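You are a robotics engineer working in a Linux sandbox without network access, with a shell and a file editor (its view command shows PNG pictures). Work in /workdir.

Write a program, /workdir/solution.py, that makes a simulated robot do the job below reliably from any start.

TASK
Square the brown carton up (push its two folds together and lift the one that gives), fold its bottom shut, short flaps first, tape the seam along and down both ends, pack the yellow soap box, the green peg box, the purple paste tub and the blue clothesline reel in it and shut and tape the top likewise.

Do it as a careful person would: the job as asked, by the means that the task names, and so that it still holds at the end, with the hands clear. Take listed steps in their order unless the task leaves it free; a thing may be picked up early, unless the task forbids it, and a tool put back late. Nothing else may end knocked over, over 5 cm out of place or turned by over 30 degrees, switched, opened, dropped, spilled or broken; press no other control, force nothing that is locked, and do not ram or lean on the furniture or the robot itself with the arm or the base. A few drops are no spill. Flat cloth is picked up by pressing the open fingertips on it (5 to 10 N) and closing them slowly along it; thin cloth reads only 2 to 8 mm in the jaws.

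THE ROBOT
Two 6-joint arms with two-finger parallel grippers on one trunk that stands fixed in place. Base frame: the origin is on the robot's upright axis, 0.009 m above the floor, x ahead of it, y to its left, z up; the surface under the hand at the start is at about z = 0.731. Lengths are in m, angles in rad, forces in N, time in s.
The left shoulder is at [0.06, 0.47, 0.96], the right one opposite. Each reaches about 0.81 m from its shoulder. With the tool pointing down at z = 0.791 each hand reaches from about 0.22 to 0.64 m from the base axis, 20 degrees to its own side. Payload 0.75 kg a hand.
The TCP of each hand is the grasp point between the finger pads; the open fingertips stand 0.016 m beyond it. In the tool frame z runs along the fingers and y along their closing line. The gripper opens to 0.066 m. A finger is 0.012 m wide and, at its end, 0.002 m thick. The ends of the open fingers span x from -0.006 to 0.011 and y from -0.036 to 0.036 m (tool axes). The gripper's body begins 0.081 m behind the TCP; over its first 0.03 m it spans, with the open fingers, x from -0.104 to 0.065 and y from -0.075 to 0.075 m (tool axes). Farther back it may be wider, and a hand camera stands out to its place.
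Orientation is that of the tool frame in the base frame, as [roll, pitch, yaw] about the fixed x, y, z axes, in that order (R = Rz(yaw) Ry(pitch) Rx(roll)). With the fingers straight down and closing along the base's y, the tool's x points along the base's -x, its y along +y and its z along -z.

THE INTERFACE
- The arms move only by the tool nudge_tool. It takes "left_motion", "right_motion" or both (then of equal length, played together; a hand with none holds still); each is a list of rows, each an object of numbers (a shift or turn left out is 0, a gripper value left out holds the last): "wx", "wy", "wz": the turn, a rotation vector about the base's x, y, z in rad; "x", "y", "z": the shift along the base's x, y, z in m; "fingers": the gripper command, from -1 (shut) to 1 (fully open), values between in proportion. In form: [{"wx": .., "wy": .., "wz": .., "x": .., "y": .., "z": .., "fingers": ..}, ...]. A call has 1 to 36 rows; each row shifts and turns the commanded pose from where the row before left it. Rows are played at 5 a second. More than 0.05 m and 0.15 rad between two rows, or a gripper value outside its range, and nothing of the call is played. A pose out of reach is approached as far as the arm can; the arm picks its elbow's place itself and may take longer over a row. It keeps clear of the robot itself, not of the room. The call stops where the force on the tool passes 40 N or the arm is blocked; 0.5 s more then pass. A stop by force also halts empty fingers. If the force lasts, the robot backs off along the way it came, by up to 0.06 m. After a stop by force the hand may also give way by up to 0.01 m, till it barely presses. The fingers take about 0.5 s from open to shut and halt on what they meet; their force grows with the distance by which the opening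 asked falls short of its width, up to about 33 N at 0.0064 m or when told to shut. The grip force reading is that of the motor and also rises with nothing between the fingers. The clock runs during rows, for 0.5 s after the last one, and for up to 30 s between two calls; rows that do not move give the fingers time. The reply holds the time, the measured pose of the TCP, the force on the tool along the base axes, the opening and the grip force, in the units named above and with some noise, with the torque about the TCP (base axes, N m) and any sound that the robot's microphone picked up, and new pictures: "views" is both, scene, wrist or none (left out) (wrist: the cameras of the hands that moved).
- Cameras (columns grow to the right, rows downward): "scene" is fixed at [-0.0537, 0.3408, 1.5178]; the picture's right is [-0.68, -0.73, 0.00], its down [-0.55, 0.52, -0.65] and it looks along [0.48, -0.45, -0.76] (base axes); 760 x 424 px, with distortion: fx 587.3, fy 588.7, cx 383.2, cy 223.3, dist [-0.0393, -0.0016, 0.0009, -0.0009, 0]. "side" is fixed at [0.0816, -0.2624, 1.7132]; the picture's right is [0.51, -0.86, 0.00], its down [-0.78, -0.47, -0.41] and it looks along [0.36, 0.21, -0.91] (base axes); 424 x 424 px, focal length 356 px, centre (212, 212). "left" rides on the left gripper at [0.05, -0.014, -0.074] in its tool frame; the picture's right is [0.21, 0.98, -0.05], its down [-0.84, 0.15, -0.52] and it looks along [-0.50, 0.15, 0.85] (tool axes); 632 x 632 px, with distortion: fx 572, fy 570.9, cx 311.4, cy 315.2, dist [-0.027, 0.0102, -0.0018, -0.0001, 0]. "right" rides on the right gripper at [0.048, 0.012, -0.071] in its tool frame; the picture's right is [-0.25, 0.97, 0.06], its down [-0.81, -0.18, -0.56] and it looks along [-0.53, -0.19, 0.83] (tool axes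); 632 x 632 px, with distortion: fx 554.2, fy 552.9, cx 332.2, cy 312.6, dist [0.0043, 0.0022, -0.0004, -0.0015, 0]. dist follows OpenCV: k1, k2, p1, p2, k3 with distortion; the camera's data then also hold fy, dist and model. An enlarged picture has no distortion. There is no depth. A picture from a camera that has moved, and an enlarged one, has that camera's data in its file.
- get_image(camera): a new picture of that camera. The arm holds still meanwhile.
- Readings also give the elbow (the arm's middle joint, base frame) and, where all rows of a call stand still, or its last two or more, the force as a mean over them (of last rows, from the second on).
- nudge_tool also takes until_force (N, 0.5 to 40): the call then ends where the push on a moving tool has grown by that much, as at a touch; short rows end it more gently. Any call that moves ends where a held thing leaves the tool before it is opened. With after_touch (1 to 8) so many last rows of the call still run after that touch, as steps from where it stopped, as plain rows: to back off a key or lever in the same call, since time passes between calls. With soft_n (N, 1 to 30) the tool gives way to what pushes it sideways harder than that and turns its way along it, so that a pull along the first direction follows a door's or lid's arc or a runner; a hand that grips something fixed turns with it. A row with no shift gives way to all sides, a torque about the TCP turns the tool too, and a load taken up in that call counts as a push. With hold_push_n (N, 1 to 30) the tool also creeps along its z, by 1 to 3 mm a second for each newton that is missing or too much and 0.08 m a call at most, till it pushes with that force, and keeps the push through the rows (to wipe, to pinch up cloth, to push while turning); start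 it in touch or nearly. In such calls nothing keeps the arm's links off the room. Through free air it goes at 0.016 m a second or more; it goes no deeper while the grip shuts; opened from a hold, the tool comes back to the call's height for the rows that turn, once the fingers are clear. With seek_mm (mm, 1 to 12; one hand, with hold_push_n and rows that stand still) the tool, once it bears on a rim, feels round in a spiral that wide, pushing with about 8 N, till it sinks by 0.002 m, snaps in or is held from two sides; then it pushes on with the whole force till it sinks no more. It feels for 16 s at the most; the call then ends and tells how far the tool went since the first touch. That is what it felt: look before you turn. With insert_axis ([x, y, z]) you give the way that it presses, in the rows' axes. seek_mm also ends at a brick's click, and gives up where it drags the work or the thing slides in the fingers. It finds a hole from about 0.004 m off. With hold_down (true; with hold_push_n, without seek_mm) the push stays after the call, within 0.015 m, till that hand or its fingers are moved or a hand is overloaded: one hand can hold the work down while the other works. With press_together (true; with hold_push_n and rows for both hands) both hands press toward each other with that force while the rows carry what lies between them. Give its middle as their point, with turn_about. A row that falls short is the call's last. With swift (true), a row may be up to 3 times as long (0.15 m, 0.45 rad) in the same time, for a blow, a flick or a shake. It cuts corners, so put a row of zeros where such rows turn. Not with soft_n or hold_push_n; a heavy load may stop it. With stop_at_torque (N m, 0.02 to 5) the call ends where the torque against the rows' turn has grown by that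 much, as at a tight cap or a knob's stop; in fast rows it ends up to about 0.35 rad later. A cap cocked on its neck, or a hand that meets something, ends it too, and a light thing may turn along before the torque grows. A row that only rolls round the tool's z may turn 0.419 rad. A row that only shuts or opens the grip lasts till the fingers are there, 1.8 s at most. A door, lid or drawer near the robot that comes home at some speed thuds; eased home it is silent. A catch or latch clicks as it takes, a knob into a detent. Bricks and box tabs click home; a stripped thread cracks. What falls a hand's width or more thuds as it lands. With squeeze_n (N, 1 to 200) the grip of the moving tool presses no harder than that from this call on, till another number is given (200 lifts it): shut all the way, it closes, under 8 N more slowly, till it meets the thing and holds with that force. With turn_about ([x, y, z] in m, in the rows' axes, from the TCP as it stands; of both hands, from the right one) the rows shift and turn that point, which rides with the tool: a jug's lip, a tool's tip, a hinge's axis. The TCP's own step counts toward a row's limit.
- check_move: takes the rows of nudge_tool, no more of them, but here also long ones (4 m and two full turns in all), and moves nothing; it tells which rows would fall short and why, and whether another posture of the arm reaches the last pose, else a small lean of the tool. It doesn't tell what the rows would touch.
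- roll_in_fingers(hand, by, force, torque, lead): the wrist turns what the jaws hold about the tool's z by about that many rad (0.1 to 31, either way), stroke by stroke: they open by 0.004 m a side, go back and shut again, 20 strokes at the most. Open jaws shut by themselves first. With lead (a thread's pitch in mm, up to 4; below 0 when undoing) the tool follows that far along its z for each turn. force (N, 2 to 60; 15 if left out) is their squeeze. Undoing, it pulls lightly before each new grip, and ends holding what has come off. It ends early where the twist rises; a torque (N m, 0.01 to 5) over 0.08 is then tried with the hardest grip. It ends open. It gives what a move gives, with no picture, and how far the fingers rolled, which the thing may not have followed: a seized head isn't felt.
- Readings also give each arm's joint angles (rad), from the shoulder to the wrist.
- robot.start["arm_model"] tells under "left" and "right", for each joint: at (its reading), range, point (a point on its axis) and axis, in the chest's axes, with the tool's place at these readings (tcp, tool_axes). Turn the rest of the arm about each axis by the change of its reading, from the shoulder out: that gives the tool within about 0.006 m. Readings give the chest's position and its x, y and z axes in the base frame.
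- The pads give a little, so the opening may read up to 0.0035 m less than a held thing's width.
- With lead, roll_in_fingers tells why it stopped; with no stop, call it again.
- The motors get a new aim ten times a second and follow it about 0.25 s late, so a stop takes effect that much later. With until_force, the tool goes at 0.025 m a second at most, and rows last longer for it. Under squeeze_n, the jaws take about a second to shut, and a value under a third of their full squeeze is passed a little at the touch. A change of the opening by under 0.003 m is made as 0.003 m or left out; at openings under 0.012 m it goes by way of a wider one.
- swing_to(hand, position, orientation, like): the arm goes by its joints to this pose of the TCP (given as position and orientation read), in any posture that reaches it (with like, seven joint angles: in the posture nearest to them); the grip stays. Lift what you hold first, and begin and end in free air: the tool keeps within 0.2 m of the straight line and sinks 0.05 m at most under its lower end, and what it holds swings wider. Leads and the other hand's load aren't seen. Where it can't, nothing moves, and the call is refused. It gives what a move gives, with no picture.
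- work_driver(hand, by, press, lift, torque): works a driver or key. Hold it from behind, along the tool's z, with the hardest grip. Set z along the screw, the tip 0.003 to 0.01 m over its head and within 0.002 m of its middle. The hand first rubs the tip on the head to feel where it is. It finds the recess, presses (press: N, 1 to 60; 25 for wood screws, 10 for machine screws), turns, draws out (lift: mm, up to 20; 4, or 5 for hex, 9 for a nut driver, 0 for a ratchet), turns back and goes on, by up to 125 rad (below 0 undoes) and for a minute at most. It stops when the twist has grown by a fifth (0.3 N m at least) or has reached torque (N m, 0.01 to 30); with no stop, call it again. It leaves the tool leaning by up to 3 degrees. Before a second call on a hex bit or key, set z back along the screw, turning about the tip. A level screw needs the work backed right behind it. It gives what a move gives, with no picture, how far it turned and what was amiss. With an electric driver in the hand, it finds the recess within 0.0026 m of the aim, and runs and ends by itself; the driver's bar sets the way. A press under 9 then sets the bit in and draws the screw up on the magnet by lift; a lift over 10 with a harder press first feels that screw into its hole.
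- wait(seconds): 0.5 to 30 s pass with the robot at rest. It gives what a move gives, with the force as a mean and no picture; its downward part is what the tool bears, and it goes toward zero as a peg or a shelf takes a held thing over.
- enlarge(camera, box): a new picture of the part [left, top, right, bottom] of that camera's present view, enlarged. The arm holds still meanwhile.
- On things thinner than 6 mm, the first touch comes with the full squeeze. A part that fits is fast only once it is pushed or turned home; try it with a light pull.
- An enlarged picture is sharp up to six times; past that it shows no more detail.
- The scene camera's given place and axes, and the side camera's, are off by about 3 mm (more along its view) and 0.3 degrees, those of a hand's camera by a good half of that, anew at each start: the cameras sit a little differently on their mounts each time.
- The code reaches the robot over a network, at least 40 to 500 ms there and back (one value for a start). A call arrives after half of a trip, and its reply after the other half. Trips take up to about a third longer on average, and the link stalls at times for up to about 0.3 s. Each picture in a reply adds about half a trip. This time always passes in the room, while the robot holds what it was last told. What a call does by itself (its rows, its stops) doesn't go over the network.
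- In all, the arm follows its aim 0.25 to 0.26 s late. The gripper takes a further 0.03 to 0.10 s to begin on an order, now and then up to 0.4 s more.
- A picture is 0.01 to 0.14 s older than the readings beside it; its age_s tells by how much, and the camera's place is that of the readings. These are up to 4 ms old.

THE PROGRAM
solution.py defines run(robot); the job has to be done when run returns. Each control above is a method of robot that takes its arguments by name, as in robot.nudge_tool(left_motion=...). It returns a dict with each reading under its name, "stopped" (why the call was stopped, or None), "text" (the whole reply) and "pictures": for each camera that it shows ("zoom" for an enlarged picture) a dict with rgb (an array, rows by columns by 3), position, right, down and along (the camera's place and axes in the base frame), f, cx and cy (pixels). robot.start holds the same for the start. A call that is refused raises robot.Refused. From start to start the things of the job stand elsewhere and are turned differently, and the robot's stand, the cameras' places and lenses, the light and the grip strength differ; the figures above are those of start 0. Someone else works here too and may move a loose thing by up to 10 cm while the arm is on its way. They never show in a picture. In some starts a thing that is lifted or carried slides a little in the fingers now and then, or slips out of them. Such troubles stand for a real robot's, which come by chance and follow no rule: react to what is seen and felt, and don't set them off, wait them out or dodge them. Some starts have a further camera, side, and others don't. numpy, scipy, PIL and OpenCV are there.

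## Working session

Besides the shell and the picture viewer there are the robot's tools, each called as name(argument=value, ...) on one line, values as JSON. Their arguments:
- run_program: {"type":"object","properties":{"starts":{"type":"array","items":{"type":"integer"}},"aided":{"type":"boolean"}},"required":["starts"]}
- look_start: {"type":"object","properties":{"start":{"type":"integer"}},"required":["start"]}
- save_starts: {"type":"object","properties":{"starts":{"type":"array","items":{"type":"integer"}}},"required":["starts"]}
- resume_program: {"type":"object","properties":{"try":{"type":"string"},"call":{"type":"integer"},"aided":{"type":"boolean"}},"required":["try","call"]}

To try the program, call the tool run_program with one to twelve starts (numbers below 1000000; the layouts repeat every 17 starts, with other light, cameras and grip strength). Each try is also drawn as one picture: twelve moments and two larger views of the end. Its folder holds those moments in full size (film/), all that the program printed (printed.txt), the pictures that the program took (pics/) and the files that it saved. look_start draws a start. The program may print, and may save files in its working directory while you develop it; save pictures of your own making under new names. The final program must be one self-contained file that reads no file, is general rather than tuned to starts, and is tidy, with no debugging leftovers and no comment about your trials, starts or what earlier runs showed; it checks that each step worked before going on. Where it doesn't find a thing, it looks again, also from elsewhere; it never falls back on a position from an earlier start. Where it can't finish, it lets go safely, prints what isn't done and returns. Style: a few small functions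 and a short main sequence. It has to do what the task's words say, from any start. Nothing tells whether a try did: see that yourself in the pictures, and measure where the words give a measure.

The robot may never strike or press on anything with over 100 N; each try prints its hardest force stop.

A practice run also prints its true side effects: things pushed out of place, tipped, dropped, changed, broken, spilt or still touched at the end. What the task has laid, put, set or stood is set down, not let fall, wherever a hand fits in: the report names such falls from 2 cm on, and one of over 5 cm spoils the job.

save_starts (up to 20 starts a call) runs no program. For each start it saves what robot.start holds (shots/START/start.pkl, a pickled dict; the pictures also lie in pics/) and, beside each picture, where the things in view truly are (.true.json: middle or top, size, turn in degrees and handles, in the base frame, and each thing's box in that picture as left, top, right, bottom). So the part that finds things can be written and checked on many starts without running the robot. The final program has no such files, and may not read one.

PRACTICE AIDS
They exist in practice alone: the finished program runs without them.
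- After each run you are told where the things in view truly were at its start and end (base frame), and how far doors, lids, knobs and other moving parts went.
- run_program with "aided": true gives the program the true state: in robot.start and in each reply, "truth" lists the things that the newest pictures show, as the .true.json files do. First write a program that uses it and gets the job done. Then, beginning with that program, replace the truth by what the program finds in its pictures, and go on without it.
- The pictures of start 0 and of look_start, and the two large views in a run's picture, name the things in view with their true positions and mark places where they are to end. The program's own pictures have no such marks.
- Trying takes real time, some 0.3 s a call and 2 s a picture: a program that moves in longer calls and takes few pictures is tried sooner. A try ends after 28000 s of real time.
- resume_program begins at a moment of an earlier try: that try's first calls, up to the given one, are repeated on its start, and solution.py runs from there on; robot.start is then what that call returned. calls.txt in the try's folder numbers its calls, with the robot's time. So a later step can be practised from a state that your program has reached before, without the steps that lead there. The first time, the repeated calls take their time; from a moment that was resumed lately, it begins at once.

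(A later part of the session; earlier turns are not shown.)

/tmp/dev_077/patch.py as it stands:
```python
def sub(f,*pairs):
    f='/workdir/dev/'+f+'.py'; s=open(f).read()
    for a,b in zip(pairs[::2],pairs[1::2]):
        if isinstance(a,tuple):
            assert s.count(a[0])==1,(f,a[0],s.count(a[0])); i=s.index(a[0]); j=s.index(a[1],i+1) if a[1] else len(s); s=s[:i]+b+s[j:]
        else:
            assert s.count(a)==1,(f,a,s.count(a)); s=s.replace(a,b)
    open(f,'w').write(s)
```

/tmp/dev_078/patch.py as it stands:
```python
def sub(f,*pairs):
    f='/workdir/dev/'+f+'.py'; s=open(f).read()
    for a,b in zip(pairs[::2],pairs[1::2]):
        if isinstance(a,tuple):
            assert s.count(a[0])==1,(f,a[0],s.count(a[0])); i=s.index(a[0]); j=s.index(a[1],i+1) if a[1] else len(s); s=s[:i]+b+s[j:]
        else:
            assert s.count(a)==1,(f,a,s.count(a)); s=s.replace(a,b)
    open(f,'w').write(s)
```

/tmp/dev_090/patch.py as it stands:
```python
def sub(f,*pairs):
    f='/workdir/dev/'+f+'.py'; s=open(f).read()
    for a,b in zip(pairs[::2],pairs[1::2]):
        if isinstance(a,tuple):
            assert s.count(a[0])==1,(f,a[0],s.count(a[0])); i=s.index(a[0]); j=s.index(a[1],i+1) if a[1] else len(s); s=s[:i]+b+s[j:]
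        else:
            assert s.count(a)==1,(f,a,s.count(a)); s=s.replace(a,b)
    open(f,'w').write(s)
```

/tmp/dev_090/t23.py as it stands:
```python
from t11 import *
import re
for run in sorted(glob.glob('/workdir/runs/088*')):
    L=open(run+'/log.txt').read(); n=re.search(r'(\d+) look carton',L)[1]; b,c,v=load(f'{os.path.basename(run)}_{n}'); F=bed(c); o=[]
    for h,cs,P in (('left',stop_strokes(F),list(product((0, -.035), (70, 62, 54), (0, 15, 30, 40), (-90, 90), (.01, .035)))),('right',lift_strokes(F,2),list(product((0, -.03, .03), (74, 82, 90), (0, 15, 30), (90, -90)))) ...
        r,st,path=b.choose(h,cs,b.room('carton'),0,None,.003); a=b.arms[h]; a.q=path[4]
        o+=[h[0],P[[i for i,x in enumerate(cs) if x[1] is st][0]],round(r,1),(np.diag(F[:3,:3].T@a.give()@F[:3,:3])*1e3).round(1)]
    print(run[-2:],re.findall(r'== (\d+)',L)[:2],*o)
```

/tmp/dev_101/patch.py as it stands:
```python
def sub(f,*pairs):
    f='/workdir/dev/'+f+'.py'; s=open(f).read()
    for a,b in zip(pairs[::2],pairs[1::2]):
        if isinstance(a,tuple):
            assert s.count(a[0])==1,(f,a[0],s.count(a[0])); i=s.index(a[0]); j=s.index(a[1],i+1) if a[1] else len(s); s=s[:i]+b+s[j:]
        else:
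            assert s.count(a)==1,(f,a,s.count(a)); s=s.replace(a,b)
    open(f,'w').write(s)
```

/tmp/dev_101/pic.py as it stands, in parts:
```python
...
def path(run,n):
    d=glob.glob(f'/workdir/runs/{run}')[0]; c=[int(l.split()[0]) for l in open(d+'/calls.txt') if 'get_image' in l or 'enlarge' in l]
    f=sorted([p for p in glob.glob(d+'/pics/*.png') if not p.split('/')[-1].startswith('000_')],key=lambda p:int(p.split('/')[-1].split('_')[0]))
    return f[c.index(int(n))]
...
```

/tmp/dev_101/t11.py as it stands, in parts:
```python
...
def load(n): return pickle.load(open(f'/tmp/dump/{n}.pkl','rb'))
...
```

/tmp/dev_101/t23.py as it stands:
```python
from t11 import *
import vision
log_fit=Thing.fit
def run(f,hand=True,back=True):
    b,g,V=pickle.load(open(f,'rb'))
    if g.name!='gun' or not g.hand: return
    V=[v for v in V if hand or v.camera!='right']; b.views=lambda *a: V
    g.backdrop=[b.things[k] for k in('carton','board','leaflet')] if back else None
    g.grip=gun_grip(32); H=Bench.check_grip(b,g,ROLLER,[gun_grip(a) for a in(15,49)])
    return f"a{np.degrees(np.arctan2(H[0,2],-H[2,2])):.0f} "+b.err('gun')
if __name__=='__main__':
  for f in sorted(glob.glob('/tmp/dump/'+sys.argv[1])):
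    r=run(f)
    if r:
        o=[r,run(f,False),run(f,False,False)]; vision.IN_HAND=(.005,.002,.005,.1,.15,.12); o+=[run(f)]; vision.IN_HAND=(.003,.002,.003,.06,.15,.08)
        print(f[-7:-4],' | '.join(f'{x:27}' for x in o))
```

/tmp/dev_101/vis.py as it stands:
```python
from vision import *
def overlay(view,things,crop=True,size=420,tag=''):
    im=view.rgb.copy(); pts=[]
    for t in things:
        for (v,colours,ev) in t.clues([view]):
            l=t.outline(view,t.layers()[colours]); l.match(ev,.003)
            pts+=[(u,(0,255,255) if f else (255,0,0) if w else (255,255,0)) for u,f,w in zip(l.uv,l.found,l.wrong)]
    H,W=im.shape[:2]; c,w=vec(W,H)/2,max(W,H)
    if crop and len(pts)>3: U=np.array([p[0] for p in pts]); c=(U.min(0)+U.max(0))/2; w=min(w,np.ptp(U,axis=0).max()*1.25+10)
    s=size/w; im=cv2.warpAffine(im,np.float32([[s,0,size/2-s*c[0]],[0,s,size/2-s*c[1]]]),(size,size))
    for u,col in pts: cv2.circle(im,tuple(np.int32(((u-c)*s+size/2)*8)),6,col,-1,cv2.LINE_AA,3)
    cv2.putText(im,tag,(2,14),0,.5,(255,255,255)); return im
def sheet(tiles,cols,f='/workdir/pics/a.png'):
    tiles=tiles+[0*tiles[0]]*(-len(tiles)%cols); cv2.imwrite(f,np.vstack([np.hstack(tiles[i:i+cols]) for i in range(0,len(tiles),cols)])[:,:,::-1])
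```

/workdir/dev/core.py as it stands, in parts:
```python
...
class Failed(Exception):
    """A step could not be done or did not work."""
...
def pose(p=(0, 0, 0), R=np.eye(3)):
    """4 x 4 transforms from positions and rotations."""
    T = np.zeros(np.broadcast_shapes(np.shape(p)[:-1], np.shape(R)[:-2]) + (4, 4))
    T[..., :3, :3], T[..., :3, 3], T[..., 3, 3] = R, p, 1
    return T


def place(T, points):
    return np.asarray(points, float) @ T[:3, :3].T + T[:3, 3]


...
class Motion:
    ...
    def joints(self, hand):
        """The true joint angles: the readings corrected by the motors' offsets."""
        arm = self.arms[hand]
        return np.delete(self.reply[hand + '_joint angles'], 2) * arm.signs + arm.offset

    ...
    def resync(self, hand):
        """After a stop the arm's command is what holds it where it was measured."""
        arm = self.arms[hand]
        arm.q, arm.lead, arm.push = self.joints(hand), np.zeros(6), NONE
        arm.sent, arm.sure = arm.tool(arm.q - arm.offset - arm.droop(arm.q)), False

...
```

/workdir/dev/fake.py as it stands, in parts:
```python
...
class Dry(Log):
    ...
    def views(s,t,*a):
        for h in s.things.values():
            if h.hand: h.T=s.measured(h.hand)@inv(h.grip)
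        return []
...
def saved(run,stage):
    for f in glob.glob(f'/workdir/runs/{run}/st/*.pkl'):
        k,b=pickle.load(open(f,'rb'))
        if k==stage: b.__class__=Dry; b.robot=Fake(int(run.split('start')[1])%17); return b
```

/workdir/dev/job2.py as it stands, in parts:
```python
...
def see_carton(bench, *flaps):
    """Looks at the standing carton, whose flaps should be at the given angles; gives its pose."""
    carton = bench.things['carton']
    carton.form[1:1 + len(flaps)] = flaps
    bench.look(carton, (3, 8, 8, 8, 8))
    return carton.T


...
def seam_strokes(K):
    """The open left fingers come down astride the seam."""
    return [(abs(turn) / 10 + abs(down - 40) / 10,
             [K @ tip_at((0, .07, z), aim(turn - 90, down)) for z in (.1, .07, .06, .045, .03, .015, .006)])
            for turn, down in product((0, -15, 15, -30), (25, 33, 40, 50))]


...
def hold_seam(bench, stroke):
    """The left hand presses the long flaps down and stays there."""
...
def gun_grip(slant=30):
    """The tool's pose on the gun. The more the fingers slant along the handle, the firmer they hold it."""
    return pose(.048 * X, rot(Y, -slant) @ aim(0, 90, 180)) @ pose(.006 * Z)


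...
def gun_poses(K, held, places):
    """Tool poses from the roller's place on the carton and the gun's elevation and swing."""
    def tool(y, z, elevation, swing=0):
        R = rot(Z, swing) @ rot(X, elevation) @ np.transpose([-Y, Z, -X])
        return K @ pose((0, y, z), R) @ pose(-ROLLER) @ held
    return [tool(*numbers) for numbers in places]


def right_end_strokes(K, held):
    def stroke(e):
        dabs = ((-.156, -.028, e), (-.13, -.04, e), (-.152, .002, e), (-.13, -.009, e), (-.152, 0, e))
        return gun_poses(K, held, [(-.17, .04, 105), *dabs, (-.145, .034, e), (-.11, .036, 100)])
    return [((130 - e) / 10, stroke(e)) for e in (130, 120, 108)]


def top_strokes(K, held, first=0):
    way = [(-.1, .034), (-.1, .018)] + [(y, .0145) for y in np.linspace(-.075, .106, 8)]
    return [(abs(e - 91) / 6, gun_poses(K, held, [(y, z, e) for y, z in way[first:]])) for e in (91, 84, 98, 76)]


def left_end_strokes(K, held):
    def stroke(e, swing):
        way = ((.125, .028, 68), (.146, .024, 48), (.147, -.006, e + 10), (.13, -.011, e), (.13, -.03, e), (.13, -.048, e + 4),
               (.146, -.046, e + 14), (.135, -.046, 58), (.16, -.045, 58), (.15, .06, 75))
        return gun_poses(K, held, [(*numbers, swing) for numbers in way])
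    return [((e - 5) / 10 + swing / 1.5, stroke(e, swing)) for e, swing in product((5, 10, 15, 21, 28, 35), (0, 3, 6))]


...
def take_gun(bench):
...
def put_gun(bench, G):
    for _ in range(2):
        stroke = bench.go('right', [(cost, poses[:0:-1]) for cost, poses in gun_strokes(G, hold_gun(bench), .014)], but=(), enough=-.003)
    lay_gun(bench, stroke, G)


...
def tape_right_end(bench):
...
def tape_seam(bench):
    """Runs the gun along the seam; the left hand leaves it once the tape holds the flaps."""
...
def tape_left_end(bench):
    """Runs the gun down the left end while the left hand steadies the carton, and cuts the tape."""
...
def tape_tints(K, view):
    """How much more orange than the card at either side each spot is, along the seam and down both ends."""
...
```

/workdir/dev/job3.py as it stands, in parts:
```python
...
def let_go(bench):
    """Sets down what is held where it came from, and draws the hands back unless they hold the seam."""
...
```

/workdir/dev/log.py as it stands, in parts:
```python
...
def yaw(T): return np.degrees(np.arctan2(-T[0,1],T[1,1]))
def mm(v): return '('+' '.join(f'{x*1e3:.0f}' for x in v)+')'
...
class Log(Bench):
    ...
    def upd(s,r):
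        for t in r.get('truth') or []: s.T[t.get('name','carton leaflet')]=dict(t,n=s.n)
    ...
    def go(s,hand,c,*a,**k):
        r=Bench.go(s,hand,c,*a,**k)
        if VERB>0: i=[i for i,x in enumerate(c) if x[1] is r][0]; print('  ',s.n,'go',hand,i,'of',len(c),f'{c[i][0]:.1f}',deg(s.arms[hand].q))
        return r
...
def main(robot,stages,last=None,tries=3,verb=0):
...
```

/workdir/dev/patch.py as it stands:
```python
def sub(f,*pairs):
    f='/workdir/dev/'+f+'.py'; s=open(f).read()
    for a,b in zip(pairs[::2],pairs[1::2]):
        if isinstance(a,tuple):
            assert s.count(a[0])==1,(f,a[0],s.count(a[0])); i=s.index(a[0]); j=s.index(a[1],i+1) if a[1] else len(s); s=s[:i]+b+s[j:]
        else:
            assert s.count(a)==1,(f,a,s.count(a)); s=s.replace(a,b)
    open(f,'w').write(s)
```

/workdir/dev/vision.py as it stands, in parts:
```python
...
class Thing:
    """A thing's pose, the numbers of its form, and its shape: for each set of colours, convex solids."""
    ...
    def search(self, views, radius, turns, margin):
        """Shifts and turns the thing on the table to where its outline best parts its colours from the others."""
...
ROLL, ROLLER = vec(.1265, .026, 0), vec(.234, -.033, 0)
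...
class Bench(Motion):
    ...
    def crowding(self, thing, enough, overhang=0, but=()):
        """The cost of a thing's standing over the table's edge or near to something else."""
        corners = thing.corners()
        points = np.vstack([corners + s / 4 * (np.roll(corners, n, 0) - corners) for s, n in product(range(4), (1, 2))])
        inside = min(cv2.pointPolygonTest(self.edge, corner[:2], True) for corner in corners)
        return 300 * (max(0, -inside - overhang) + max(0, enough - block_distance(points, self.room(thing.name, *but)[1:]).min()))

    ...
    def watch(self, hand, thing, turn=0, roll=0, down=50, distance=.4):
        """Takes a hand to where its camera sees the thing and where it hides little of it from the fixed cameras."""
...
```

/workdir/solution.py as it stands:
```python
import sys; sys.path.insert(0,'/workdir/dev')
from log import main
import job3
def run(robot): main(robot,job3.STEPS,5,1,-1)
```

resume_program(try="098_start32", call=297, aided=true)

```text
start 32: the program ran to its end; ended at 856 s after 152 calls; force stops 0; side effects: none; picture: runs/108_start32/film.png
truly, at the start (base frame, m): brown carton middle [0.375, -0.163, 0.741], turned -93.0 degrees; yellow soap box middle [0.276, 0.077, 0.768], turned 104.0 degrees; brown carton inside top [0.33, -0.161, 0.828], turned -93.0 degrees; green peg box middle [0.362, 0.127, 0.77], turned -40.0 degrees; purple paste tub middle [0.457, 0.09, 0.77], turned 47.0 degrees; blue clothesline reel middle [0.4, 0.178, 0.771], turned -71.0 degrees; goods board middle [0.36, 0.12, 0.746], turned -68.0 degrees; brown carton left bottom flap middle [0.287, -0.124, 0.748], turned to 0.0 degrees (shut 90.0, open 0.0); brown carton left wall middle [0.377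, -0.128, 0.748], turned to 2.0 degrees (shut 90.0, open 0.0); brown carton front bottom flap middle [0.281, -0.159, 0.741], turned to 0.0 degrees (shut 90.0, open 0.0); brown carton left top flap middle [0.467, -0.133, 0.748], turned to 0.0 degrees (shut 90.0, open 0.0); brown carton front top flap middle [0.469, -0.168, 0.741], turned to 0.0 degrees (shut 90.0, open 0.0); brown carton back bottom flap middle [0.273, -0.328, 0.751], turned to 0.0 degrees (shut 90.0, open 0.0); brown carton back wall middle [0.366, -0.333, 0.751], turned to 178.0 degrees (shut 90.0, open 0.0); brown carton back top flap middle [0.46, -0.338, 0.751], turned to 0.0 degrees (shut 90.0, open 0.0); carton leaflet middle [0.694, -0.122, 0.872], turned -87.0 degrees
truly, at the end (base frame, m): brown carton middle [0.274, -0.282, 0.876], turned -67.0 degrees; yellow soap box middle [0.276, 0.077, 0.768], turned 104.0 degrees; brown carton inside top [0.353, -0.248, 0.921], turned -67.0 degrees; green peg box middle [0.362, 0.127, 0.77], turned -40.0 degrees; purple paste tub middle [0.457, 0.09, 0.77], turned 47.0 degrees; blue clothesline reel middle [0.4, 0.178, 0.771], turned -71.0 degrees; brown carton right bottom flap middle [0.387, -0.323, 0.92], turned to 93.9 degrees (shut 90.0, open 0.0); brown carton right wall middle [0.402, -0.364, 0.876], turned to 87.8 degrees (shut 90.0, open 0.0); brown carton front bottom flap middle [0.313, -0.265, 0.926], turned to 90.2 degrees (shut 90.0, open 0.0); goods board middle [0.36, 0.12, 0.746], turned -68.0 degrees; brown carton right top flap middle [0.402, -0.364, 0.786], turned to 0.0 degrees (shut 90.0, open 0.0); brown carton back bottom flap middle [0.396, -0.237, 0.926], turned to 90.2 degrees (shut 90.0, open 0.0); brown carton left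 wall middle [0.307, -0.139, 0.876], turned to 87.8 degrees (shut 90.0, open 0.0); red tape gun middle [0.478, -0.656, 0.768], turned 49.0 degrees; brown carton left bottom flap middle [0.323, -0.18, 0.923], turned to 89.9 degrees (shut 90.0, open 0.0); brown carton front top flap middle [0.275, -0.282, 0.782], turned to 1.5 degrees (shut 90.0, open 0.0)
truly, parts that move: brown carton left bottom flap turns from 90 (shut) to 0 (open) degrees: 0 at the start, 0 to 90 on the way, 89.9 at the end; brown carton left wall turns from 90 (shut) to 0 (open) degrees: 2 at the start, 2 to 87.8 on the way, 87.8 at the end; brown carton front bottom flap turns from 90 (shut) to 0 (open) degrees: 0 at the start, 0 to 90.3 on the way, 90.2 at the end; brown carton left top flap turns from 90 (shut) to 0 (open) degrees: 0 at the start, 0 to 0 on the way, 0 at the end; brown carton front top flap turns from 90 (shut) to 0 (open) degrees: 0 at the start, 0 to 1.8 on the way, 1.5 at the end; brown carton back bottom flap turns from 90 (shut) to 0 (open) degrees: 0 at the start, 0 to 90.3 on the way, 90.2 at the end; brown carton back wall turns from 90 (shut) to 0 (open) degrees: 178 at the start, 92.2 to 178 on the way, 92.2 at the end; brown carton back top flap turns from 90 (shut) to 0 (open) degrees: 0 at the start, -0.9 to 0.4 on the way, -0.9 at the end
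```

```bash
cd /workdir && dev/l 108_start32 310 | sed 's/roller ([^)]*) true//'
```

```text
314 held(41 1 -13)a36 w22 gun q0.87 (472 -529)47 err (-5 8 -3)(-1 -1 -6)
320 held(42 -6 -5)a34 w22 gun q0.87 (427 -499)-162 err (-3 3 -3)(-4 4 -2)
323 carton q0.98 (345 -246)18 err (-2 2 -3) r(0 0 -1) -2/-2 91/90 90/90 91/90 94/94
r 4N-4t3    327  (-2 -139 -48) e127 sw0 ln-1 a34 tw3 rl1 w22.5 F[ 1.8  5.1 0.5]
r 4N-3t4    331  (-1 -138 -19) e127 sw0 ln-1 a35 tw4 rl0 w22.7 F[ 3.4  4.  0.2]
336 carton q0.94 (346 -246)18 err (-1 2 -3) r(0 0 0) -2/-2 91/90 90/90 90/90 94/94
340 held(41 -7 -6)a37 w22 gun q0.86 (399 -421)-162 err (-2 2 -3)(-4 5 -3)
r 6N2t0    345  (3 -101 14) e90 sw-4 ln0 a38 tw1 rl-5 w21.9 F[0.3  1.1 -5.7]
r 7N-1t0    348  (1 -73 14) e91 sw1 ln0 a37 tw0 rl1 w21.9 F[ 1.4 0.6 -7.9]
r 7N-1t0    351  (1 -46 14) e91 sw-1 ln0 a37 tw0 rl-1 w21.9 F[ 1.   0.1 -7.4]
r 7N-0t0    354  (4 -22 14) e91 sw-2 ln0 a37 tw0 rl-2 w21.9 F[ 3.2  0.9 -7.9]
359 carton q0.99 (344 -246)18 err (-3 2 -1) r(0 0 -1) -2/-2 90/90 90/90 89/90 93/94
363 held(43 -3 -7)a36 w22 gun q0.91 (365 -299)-165 err (-3 2 0)(-11 1 0)
r 7N-1t0    366  (1 1 14) e90 sw4 ln0 a37 tw0 rl1 w21.9 F[ 1.2  1.3 -7.5]
r 7N-1t0    369  (-1 25 14) e90 sw3 ln0 a36 tw0 rl1 w21.9 F[0.3  1.1 -7.6]
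r 7N-1t0    372  (-1 52 14) e90 sw3 ln0 a36 tw0 rl1 w21.9 F[ 0.3  1.3 -8. ]
r 7N-0t0    375  (-2 78 14) e90 sw3 ln0 a36 tw0 rl0 w21.9 F[0.9  1.1 -8.3]
r 7N-0t0    378  (-1 104 14) e90 sw3 ln0 a36 tw0 rl1 w21.9 F[0.6  2.2 -9.2]
384 held(43 -1 -7)a36 w22 gun q0.77 (322 -179)-158 err (-3 0 -1)(-7 17 -2)
392 held(42 -2 -7)a35 w22 gun q0.78 (318 -186)-159 err (-3 2 -1)(-8 8 -1)
395 carton q0.99 (344 -246)18 err (-3 2 0) r(0 0 -1) -2/-2 90/90 90/90 88/90 93/94
r 3N-3t5 r 3N-2t9 4N0t10    405  (-2 137 -16) e16 sw-6 ln-1 a33 tw-9 rl-7 w24.4 F[ 1.4 -3.6  1.1]
4N1t10    408  (0 136 -29) e15 sw-6 ln-1 a33 tw-9 rl-7 w24.4 F[ 0.7 -4.3  1.3]
4N0t10 5N1t10 6N1t11 6N1t13 5N0t15 r 5N2t16    416  (-6 138 -46) e19 sw-8 ln0 a31 tw-13 rl-9 w26.2 F[ 0.8 -5.8  2. ]
[420] snap    423 held(40 -2 -9)a41 w23 gun q0.82 (285 -82)-165 err (-3 2 -1)(-3 2 0)
429 held(41 -4 -10)a43 w22 gun q0.72 (510 -641)52 err (-19 1 4)(5 8 6)
438 gun q0.86 (425 -733)49 err (-5 5 3)(-4 3 3)
445 carton q0.97 (352 -248)23 err (-3 4 1) r(0 0 0) -2/-2 90/90 90/90 90/90 93/94
tint 53 53 53 53 54 54 53 53 54 54 55 55 55 56 55 54 55 56 56 40 41 44 65 64 64
== 449 done: taping the bottom
```

View /workdir/runs/108_start32/look384.jpg

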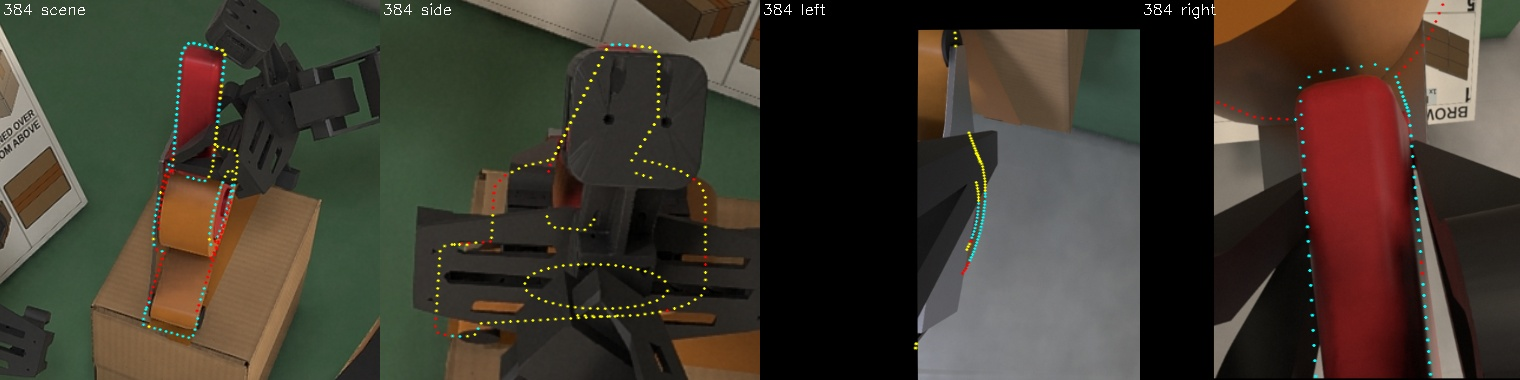

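```bash
cd /workdir && cat dev/t23.py; cat dev/t11.py | head -30
```

```text
"""t23.py 'stmt' ... : roller error of in-hand gun fits on the dumps, for each variant"""
from t11 import *
import vision
from multiprocessing import Pool
def one(a):
    f,code=a; b,g,V=pickle.load(open(f,'rb')); g.shape=gun_shape
    for v in V: b.locate(v)
    b.views=lambda *a: V; g.grip=gun_grip(32); env=dict(V=V,g=g,b=b,guess=(15,49)); exec(code,vision.__dict__,env); vision.__dict__.update({k:v for k,v in env.items() if k.isupper() and k!='V'})
    b.show=lambda *a:0; H=hold_gun(b); T=g.T; t=b.T['red tape gun']
    a,c=g.T[:3,3]-t['handles'][0],place(g.T,(.0935,.0167,0))-t['centre']
    if code.endswith('#'): g.T=b.measured('right')@inv(g.grip); sheet([overlay(v,[g],size=380,tag=f'{b.n} {v.camera}') for v in V],4,f'/tmp/f{f[-10:-4]}.jpg')
    return np.r_[(a+(c-a)*2.5)@g.T[:3,:3],g.q]
if __name__=='__main__':
  F=[i[0] for i in pickle.load(open('/tmp/idx.pkl','rb')) if i[1]=='gun' and i[2] and i[4]]
  for code in sys.argv[1:]:
    with Pool(2) as p: E=np.array(p.map(one,[(f,code) for f in F]))
    n=norm(E[:,:3],axis=1); print(code,len(F),'mean',mm(E[:,:3].mean(0)),'sd',np.round(E[:,:3].std(0)*1e3,1),f'q{E[:,3].mean():.2f} min{E[:,3].min():.2f}',*[F[i][-10:-4]+mm(E[i,:3])+f'{E[i,3]:.1f}' for i in np.argsort(-n)[:6]])
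from log import *
from job3 import *
def info(b,h,c,w,but=('carton',),e=.003):
    r,st,path=b.choose(h,c,b.room(*but),w,None,e); a=b.arms[h]
    return f"{r:5.1f}"+(f"#{[i for i,x in enumerate(c) if x[1] is st][0]:<2} r{norm(a.links(path)[2]-a.shoulder,axis=1).max():.3f} q5 {np.abs(path[:,4]).min():.2f}-{np.abs(path[:,4]).max():.2f}" if st else ' '*24)
def load(n): return pickle.load(open(f'/tmp/dump/{n}.pkl','rb'))
if __name__=='__main__':
  b,g,v=load('082_start20_822'); K=b.things['carton'].T
  print(info(b,'right',left_end_strokes(K,g.grip),.022), deg(rotvec(g.grip[:3,:3]@gun_grip(41)[:3,:3].T)))
  for x,y,a in((.39,-.21,15),(.39,-.21,20),(.39,-.21,25),(.36,-.21,20),(.36,-.24,15),(.36,-.24,20),(.33,-.21,25),(.39,-.24,20)):
    K=pose((x,y,K[2,3]),rot(Z,a)); print(x,y,a,*[info(b,'right',left_end_strokes(K,gun_grip(al)),.022) for al in(25,35,52)])
def shot(b,run,n):
    import json,pic
    f=pic.path(run,n); j=json.load(open(f[:-3]+'json')); j['rgb']=cv2.imread(f)[...,::-1].copy(); cam=f[:-4].split('_')[-1]; v=View(cam,j)
    if cam in HANDS:
        a=b.arms[cam]; q=a.postures(v.T@inv(b.mounts[cam])); v.given=q[np.abs(q-a.q).sum(1).argmin()]; b.locate(v); v.hide([a.balls(v.given+a.offset,.066)])
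    else: v.given=v.T; b.locate(v)
    v.blocks=b.screens(); return v
```

```bash
cd /workdir/dev && cat > p.py <<'E'
from patch import sub
sub('job2',
"arm, sunk, heard = bench.arms['right'], 0, [False]","arm, sunk, laid = bench.arms['right'], 0, []",
"bench.heard, sway = '', T[:3, :3] @ np.cross(Z, arm.push_at)","bench.heard, spot, sway = '', place(T, arm.push_at), T[:3, :3] @ np.cross(Z, arm.push_at)\n        due = not laid or norm(spot - laid[-1]) > .04",
"if 'rip' in bench.heard or heard[-1] or","if 'rip' in bench.heard or not due or",
"heard.append('rip' in bench.heard)","laid += [spot] * ('rip' in bench.heard)","return sum(heard)","return len(laid)",
"gun_grip(36)[0, 2]","gun_grip(40)[0, 2]")
E
python3 p.py
cat > idx.py <<'E'
from t11 import *
import re
o=[]
for f in sorted(glob.glob('/tmp/dump/*.pkl')):
    r,s,n=os.path.basename(f)[:-4].split('_')
    if int(r)<98 or not os.path.exists(f'/workdir/runs/{r}_{s}/log.txt'): continue
    if not re.search(rf' {n} held.* gun',open(f'/workdir/runs/{r}_{s}/log.txt').read()): continue
    b,g,V=pickle.load(open(f,'rb')); p=place(inv(b.things['carton'].T)@g.T,ROLLER)
    o.append((f,'gun',True,abs(p[1])<.2 and abs(p[0])<.05 and g.T[2,0]<-.9))
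pickle.dump(o,open('/tmp/idx.pkl','wb')); print(sum(i[3] for i in o))
E
python3 idx.py; sed -i "s/and i\[2\] and i\[4\]/and i[3]/; s/F\[i\]\[-10:-4\]/F[i][-19:-16]+F[i][-10:-4]/" t23.py; time timeout 560 python3 t23.py 'pass' 'IN_HAND=(.005,.002,.005,.02,.15,.02+20*max(0,b.width("right")-.022))'
```

```text
59
pass 59 mean (1 -5 2) sd [2.8 3.5 3.8] q0.79 min0.65 10832_384(4 -18 0)0.8 10732_367(-6 -14 8)0.7 10632_383(5 -9 10)0.8 09832_360(3 -9 10)0.8 10532_383(4 -9 8)0.8 09932_412(4 -11 5)0.8
IN_HAND=(.005,.002,.005,.02,.15,.02+20*max(0,b.width("right")-.022)) 59 mean (0 -1 2) sd [3.9 5.5 4.9] q0.75 min0.40 09826_940(-14 21 -22)0.4 09831_309(-12 8 9)0.6 10632_383(3 -5 15)0.8 09832_532(-5 11 -1)0.6 09932_366(5 -8 6)0.8 09832_360(-1 9 5)0.6
real	4m1.899s
user	7m0.361s
sys	0m21.119s
```

```bash
cd /workdir/dev && cat > t39.py <<'E'
"""dry recovery of a fallen gun"""
from fake import *
from job3 import *
import job2,time
def find(b):
    g=b.things['gun']; b.finds+=1
    if b.finds>1 and abs(g.T[2,2])<.5: g.T=pose((*g.T[:2,3],b.table+.029),rot(Z,np.degrees(np.arctan2(g.T[1,0],g.T[0,0]))))
    print(' at',mm(g.T[:2,3]),round(np.degrees(np.arctan2(g.T[1,0],g.T[0,0]))),'up',round(g.T[2,2]),end='')
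job2.find_gun=find
rng=np.random.default_rng(int(sys.argv[1]))
cases=[('33',.53,-.809,154,180),('28',.459,-.894,100,90)] if sys.argv[1]=='0' else []
cases+=[(str(rng.integers(26,34)),rng.uniform(.3,.55),rng.uniform(-.8,-.5),rng.uniform(-180,180),180*(rng.random()<.5)) for _ in range(int(sys.argv[2]))]
for s,x,y,a,r in cases:
    b=saved('098_start'+s,4); g=b.things['gun']; g.home=g.T; g.astray=True; b.finds=0; t=time.time()
    g.T=pose((x,y,b.table+.029),rot(Z,a)@rot(X,r))
    if len(cases)>3 and b.crowding(g,0,.03)>0: continue
    print('==',s,'home',mm(g.home[:2,3]),round(yaw(g.home)))
    try: take_gun(b); print(' OK',round(time.time()-t))
    except Failed as e: print(' FAIL',e,[f'{f.name}:{f.lineno}' for f in traceback.extract_tb(e.__traceback__)[2:]])
E
timeout 550 python3 t39.py 0 0
```

```text
== 33 home (325 -528) 1
 at (530 -809) 154 up -1   costs inf 4.885348271218444
   place gun [ 265. -588.] 31 1.2 [0.  0.1 0.2]
 at (265 -588) 31 up 1   costs 0.2805757620675874 0.0013454010254983495
 OK 7
== 28 home (356 -632) -34
 at (459 -894) 100 up 0   costs inf 0.6880493553138527
 at (528 -882) 100 up 1   costs 3.475294528300992 1.9534757515949859
 OK 2
```

```bash
cd /workdir/dev && (timeout 500 python3 t39.py 1 22 > /tmp/a.txt 2>&1 & timeout 500 python3 t39.py 2 22 > /tmp/b.txt 2>&1; wait); cat /tmp/a.txt /tmp/b.txt | sed -E 's/([0-9]\.[0-9])[0-9]+/\1/g; s/   place gun.*\] [-0-9]+ ([0-9.]+) .*/ P\1/; s/   costs//' | tr -d '\n' | sed 's/==/\n/g' | cut -c1-200
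```

```text
 29 home (175 -684) 6 at (538 -757) 162 up -1 inf 0.7 P0.3 at (175 -684) 6 up 1 0.2 0.0 OK 2
 30 home (343 -448) -54 at (406 -552) -33 up 1 1.3 0.5 OK 1
 26 home (248 -489) -49 at (488 -639) -61 up 1 1.8 0.8 OK 1
 26 home (248 -489) -49 at (376 -664) -132 up -1 inf 0.1 P1.1 at (308 -489) -79 up 1 0.2 0.0 OK 3
 33 home (325 -528) 1 at (366 -575) -79 up -1 inf 0.1 P1.2 at (265 -588) 31 up 1 0.2 0.0 OK 7
 33 home (325 -528) 1 at (340 -509) 6 up -1 inf 0.6 P1.2 at (265 -588) 31 up 1 0.1 0.0 OK 3
 29 home (175 -684) 6 at (432 -662) -158 up 1 0.2 0.0 OK 0
 26 home (248 -489) -49 at (513 -622) -86 up 1 0.7 0.7 OK 1
 30 home (343 -448) -54 at (428 -574) -127 up 1 0.2 0.0 OK 1
 30 home (343 -448) -54 at (471 -564) -111 up 1 0.2 0.0 OK 1
 28 home (356 -632) -34 at (509 -715) -103 up 1 0.6 0.7 OK 1
 31 home (463 -557) 24 at (501 -511) -126 up -1 inf 0.0 P1.2 at (403 -617) 54 up 1 0.1 0.0 OK 4
 33 home (325 -528) 1 at (530 -552) 139 up 1 0.1 0.0 OK 1
 28 home (356 -632) -34 at (492 -736) 119 up -1 inf 0.0 P2.1 at (356 -632) -64 up 1 0.9 0.5 OK 7
 27 home (367 -654) 25 at (506 -751) -45 up -1 inf 1.3 P0.6 at (307 -654) 25 up 1 0.2 0.0 OK 3
 26 home (248 -489) -49 at (345 -681) -178 up -1 inf 0.0 P1.4 at (308 -489) -49 up 1 0.7 0.0 OK 3
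 31 home (463 -557) 24 at (405 -768) 48 up -1 inf 1.2 P1.2 at (403 -617) 54 up 1 0.1 0.0 OK 5
 28 home (356 -632) -34 at (482 -744) -160 up -1 inf 0.0 P2.2 at (356 -632) -64 up 1 0.8 0.5 OK 5
 27 home (367 -654) 25 at (441 -755) -24 up 1 2.4 1.4 OK 1
 29 home (175 -684) 6 at (494 -705) 153 up -1 inf 0.0 P0.3 at (175 -684) 6 up 1 0.2 0.0 OK 1
 31 home (463 -557) 24 at (470 -545) 52 up -1 inf 0.5 P1.3 at (403 -617) 54 up 1 0.2 0.0 OK 5
 30 home (343 -448) -54 at (448 -541) -22 up 1 2.9 0.8 OK 1
 30 home (343 -448) -54 at (453 -551) -1 up 1 3.1 0.9 OK 1
 28 home (356 -632) -34 at (475 -663) 143 up 1 0.2 0.0 OK 0
 29 home (175 -684) 6 at (349 -748) -115 up 1 0.8 0.5 OK 1
 26 home (248 -489) -49 at (422 -614) 1 up 1 2.3 0.8 OK 1
 32 home (371 -644) 49 at (444 -615) 2 up 1 2.3 0.8 OK 1
 32 home (371 -644) 49 at (357 -593) 20 up -1 inf 0.5 P0.3 at (371 -644) 49 up 1 0.2 0.0 OK 2
 32 home (371 -644) 49 at (532 -565) -175 up -1 inf 0.1 P0.3 at (371 -644) 49 up 1 0.2 0.0 OK 2
```

```bash
cd /workdir/dev && cat > p.py <<'E'
from patch import sub
sub('job2',
'''    K, held = bench.things['carton'].T, gun_grip(34)
    bench.go('right', [(a + b, end + top) for (a, end), (b, top) in product(right_end_strokes(K, held), top_strokes(K, held))])
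''','''    """Dabs the tape on the right end, low down and near the top."""
''',
('def check_tape','# ---------------------------------------------------------------- standing'),
'''def tape_gaps(bench):
    """Looks at both ends, from more places if need be; tells for each spot whether it lacks tape."""
    carton, tints = bench.things['carton'], 0
    for more, down in ((0, 40), (-30, 25), (30, 52)):
        for hand, turn in (('right', 40), ('left', 0)):
            end = Thing('end', partial(box_shape, 'orange'), carton.T @ pose((0, .13 * bench.arms[hand].side, -.05)), (.1, .002, .05))
            bench.watch(hand, end, turn + more, down=down, distance=.35)
        K = see_carton(bench, 90, 90, 90)
        tints = np.maximum(tints, np.max([tape_tints(K, view) for view in bench.views(carton)], 0))
        print('   tint', *np.int32(tints * 100))  # dev
        if tints.min() > .14:
            break
    return tints <= .14


def tape(bench, rest):
    """Tapes the upper seam unless an earlier attempt has done so, and lays the gun at `rest`."""
    holding = bench.arms['left'].holds_seam
    gaps = [] if holding else tape_gaps(bench)
    if any(gaps[:-3]):
        hold_seam(bench, bench.go('left', seam_strokes(see_carton(bench)), .066)[1:])
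    take_gun(bench)
    K, held = bench.things['carton'].T, gun_grip(34)
    if bench.arms['left'].holds_seam:
        bench.go('right', [(a + b, end + top) for (a, end), (b, top) in product(right_end_strokes(K, held), top_strokes(K, held))])
        tape_right_end(bench)
        tape_seam(bench)
        tape_left_end(bench)
    elif any(gaps):
        bench.go('right', [(cost, gun_poses(K, held, [(.106, .03, 91)]) + end) for cost, end in left_end_strokes(K, held)])
        tape_left_end(bench)
    put_gun(bench, rest)
    if any(tape_gaps(bench)):
        raise Failed('the tape has a gap')


''',
'''    holding = bench.arms['left'].holds_seam
    gaps = [] if holding else''','''    gaps = [] if bench.arms['left'].holds_seam else''')
sub('fake',"job2.check_tape=lambda b: b.watch('right',b.things['carton'])","job2.tape_gaps=lambda b: b.watch('right',b.things['carton']) or []")
sub('log',"def main(robot,stages,last=None,tries=3,verb=0):","def main(robot,stages,last=None,tries=3,verb=0,dump=None):",
"    if robot.start['t']>1:\n","""    if dump:
        from job3 import let_go
        name,first=dump; b=pickle.load(open(f'/tmp/dump/{name}.pkl','rb'))[0]; b.first=pickle.load(open(glob.glob(f"/workdir/runs/{name.rsplit('_',1)[0]}/st/*.pkl")[0],'rb'))[1].first
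        b.robot,b.reply=robot,robot.start; b.upd(robot.start)
        for h,a in b.arms.items():
            if np.abs(b.joints(h)-a.q).max()>.15: b.resync(h)
        let_go(b)
    elif robot.start['t']>1:
""")
E
python3 p.py; sed -i 's/${3:-0})/${3:-0},${4:-None})/' stub; ls /tmp/dump/098_start33_3[23]* /tmp/dump/098_start28_3[34]*; cd ..; dev/stub 5 3 0 "('098_start33_338',4)"; tail -1 solution.py
```

```text
/tmp/dump/098_start28_344.pkl
/tmp/dump/098_start33_324.pkl
/tmp/dump/098_start33_331.pkl
/tmp/dump/098_start33_334.pkl
/tmp/dump/098_start33_338.pkl
def run(robot): main(robot,job3.STEPS,5,3,0,('098_start33_338',4))
```

resume_program(try="098_start33", call=339, aided=true)

```text
start 33: the program ran to its end; ended at 860 s after 61 calls; force stops 1, the hardest at 43 N; side effects: parcel back bottom is still touched; parcel front bottom is still touched; picture: runs/109_start33/film.png
truly, at the start (base frame, m): brown carton middle [0.337, -0.134, 0.742], turned -80.0 degrees; yellow soap box middle [0.538, 0.144, 0.768], turned -101.0 degrees; brown carton inside top [0.293, -0.142, 0.829], turned -80.0 degrees; green peg box middle [0.442, 0.187, 0.77], turned -80.0 degrees; purple paste tub middle [0.354, 0.124, 0.77], turned -10.0 degrees; blue clothesline reel middle [0.369, 0.229, 0.771], turned -109.0 degrees; goods board middle [0.436, 0.173, 0.746], turned 84.0 degrees; brown carton left wall middle [0.331, -0.099, 0.749], turned to 2.0 degrees (shut 90.0, open 0.0); brown carton left top flap middle [0.419, -0.083, 0.749], turned to 0.0 degrees (shut 90.0, open 0.0); brown carton left bottom flap middle [0.242, -0.116, 0.749], turned to 0.0 degrees (shut 90.0, open 0.0); brown carton front bottom flap middle [0.245, -0.151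, 0.742], turned to 0.0 degrees (shut 90.0, open 0.0); brown carton front top flap middle [0.429, -0.117, 0.742], turned to 0.0 degrees (shut 90.0, open 0.0); brown carton back wall middle [0.368, -0.301, 0.752], turned to 178.0 degrees (shut 90.0, open 0.0); brown carton back bottom flap middle [0.275, -0.318, 0.752], turned to 0.0 degrees (shut 90.0, open 0.0); brown carton back top flap middle [0.46, -0.284, 0.752], turned to 0.0 degrees (shut 90.0, open 0.0); carton leaflet middle [0.716, -0.184, 0.873], turned -99.0 degrees
truly, at the end (base frame, m): brown carton middle [0.261, -0.235, 0.877], turned -72.0 degrees; yellow soap box middle [0.538, 0.144, 0.768], turned -101.0 degrees; brown carton inside top [0.344, -0.209, 0.922], turned -72.0 degrees; green peg box middle [0.442, 0.187, 0.77], turned -80.0 degrees; purple paste tub middle [0.354, 0.124, 0.77], turned -10.0 degrees; blue clothesline reel middle [0.369, 0.229, 0.771], turned -109.0 degrees; brown carton left bottom flap middle [0.319, -0.137, 0.924], turned to 89.5 degrees (shut 90.0, open 0.0); brown carton front bottom flap middle [0.301, -0.222, 0.935], turned to 79.9 degrees (shut 90.0, open 0.0); brown carton back bottom flap middle [0.387, -0.202, 0.933], turned to 83.1 degrees (shut 90.0, open 0.0); brown carton left wall middle [0.308, -0.095, 0.877], turned to 87.7 degrees (shut 90.0, open 0.0); brown carton back wall middle [0.428, -0.189, 0.877], turned to 92.3 degrees (shut 90.0, open 0.0); brown carton right bottom flap middle [0.37, -0.286, 0.921], turned to 94.2 degrees (shut 90.0, open 0.0); brown carton left top flap middle [0.308, -0.095, 0.787], turned to 0.0 degrees (shut 90.0, open 0.0); brown carton front top flap middle [0.258, -0.236, 0.783], turned to -3.8 degrees (shut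 90.0, open 0.0); brown carton right wall middle [0.381, -0.328, 0.877], turned to 87.7 degrees (shut 90.0, open 0.0); brown carton back top flap middle [0.429, -0.188, 0.783], turned to -0.5 degrees (shut 90.0, open 0.0)
truly, parts that move: brown carton left wall turns from 90 (shut) to 0 (open) degrees: 2 at the start, 2 to 133.5 on the way, 87.7 at the end; brown carton left top flap turns from 90 (shut) to 0 (open) degrees: 0 at the start, 0 to 0 on the way, 0 at the end; brown carton left bottom flap turns from 90 (shut) to 0 (open) degrees: 0 at the start, 0 to 101.7 on the way, 89.5 at the end; brown carton front bottom flap turns from 90 (shut) to 0 (open) degrees: 0 at the start, -0.1 to 90.3 on the way, 79.9 at the end; brown carton front top flap turns from 90 (shut) to 0 (open) degrees: 0 at the start, -8.1 to 2 on the way, -3.8 at the end; brown carton back wall turns from 90 (shut) to 0 (open) degrees: 178 at the start, 46.5 to 178 on the way, 92.3 at the end; brown carton back bottom flap turns from 90 (shut) to 0 (open) degrees: 0 at the start, -12.1 to 90.3 on the way, 83.1 at the end; brown carton back top flap turns from 90 (shut) to 0 (open) degrees: 0 at the start, -0.5 to 0.8 on the way, -0.5 at the end
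!! 369 the gun is not to be seen ['tape_bottom:541', 'tape:432', 'take_gun:283', 'approach:448', 'find:510']
!! 392 the gun is not to be seen ['tape_bottom:541', 'tape:432', 'take_gun:283', 'approach:448', 'find:510']
!! 397 the right arm does not get to its place ['tape_bottom:541', 'tape:432', 'take_gun:283', 'approach:443', 'go:50', 'go:424', 'travel:461']
FAILED 399 taping the bottom
```

```bash
cd /workdir && dev/l 109_start33 | sed 's/roller ([^)]*) true//'
```

```text
place gun [ 326. -677.] 1 2.2 [0.  0.5 0.9]
353 gun q0.00 (417 -505)-165 err (-113 304 8)(-137 59 -7)
!! 369 the gun is not to be seen ['tape_bottom:541', 'tape:432', 'take_gun:283', 'approach:448', 'find:510']
place gun [ 326. -677.] 1 2.0 [0.  0.5 0.8]
378 gun q0.00 (277 -375)150 err (-253 434 8)(-286 371 -7)
!! 392 the gun is not to be seen ['tape_bottom:541', 'tape:432', 'take_gun:283', 'approach:448', 'find:510']
place gun [ 326. -677.] 1 2.2 [0.  0.6 0.9]
[395] right hand out of reach, approached as far as the arm can: row 19 (row 19: the arm would meet the robot's body; short by 0.018 m and 0.105 rad)
[396] right hand out of reach, approached as far as the arm can: row 1 (row 1: the arm would meet the robot's body; short by 0.024 m and 0.105 rad)
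[397] right hand out of reach, approached as far as the arm can: row 1 (row 1: the arm would meet the robot's body; short by 0.023 m and 0.105 rad)
!! 397 the right arm does not get to its place ['tape_bottom:541', 'tape:432', 'take_gun:283', 'approach:443', 'go:50', 'go:424', 'travel:461']
FAILED 399 taping the bottom
```

```bash
cd /workdir && sed -i 's/        b.robot,b.reply=robot,robot.start; b.upd(robot.start)/&\n        for t in b.things.values(): t.astray=bool(t.hand)/' dev/log.py; tail -8 runs/109_start33/calls.txt | cut -c1-260
```

```text
393 840.0 s get_image
394 842.3 s nudge_tool
395 850.6 s nudge_tool
396 855.2 s nudge_tool
397 856.2 s nudge_tool
398 857.1 s nudge_tool
399 858.7 s nudge_tool
400 860.3 s nudge_tool
```

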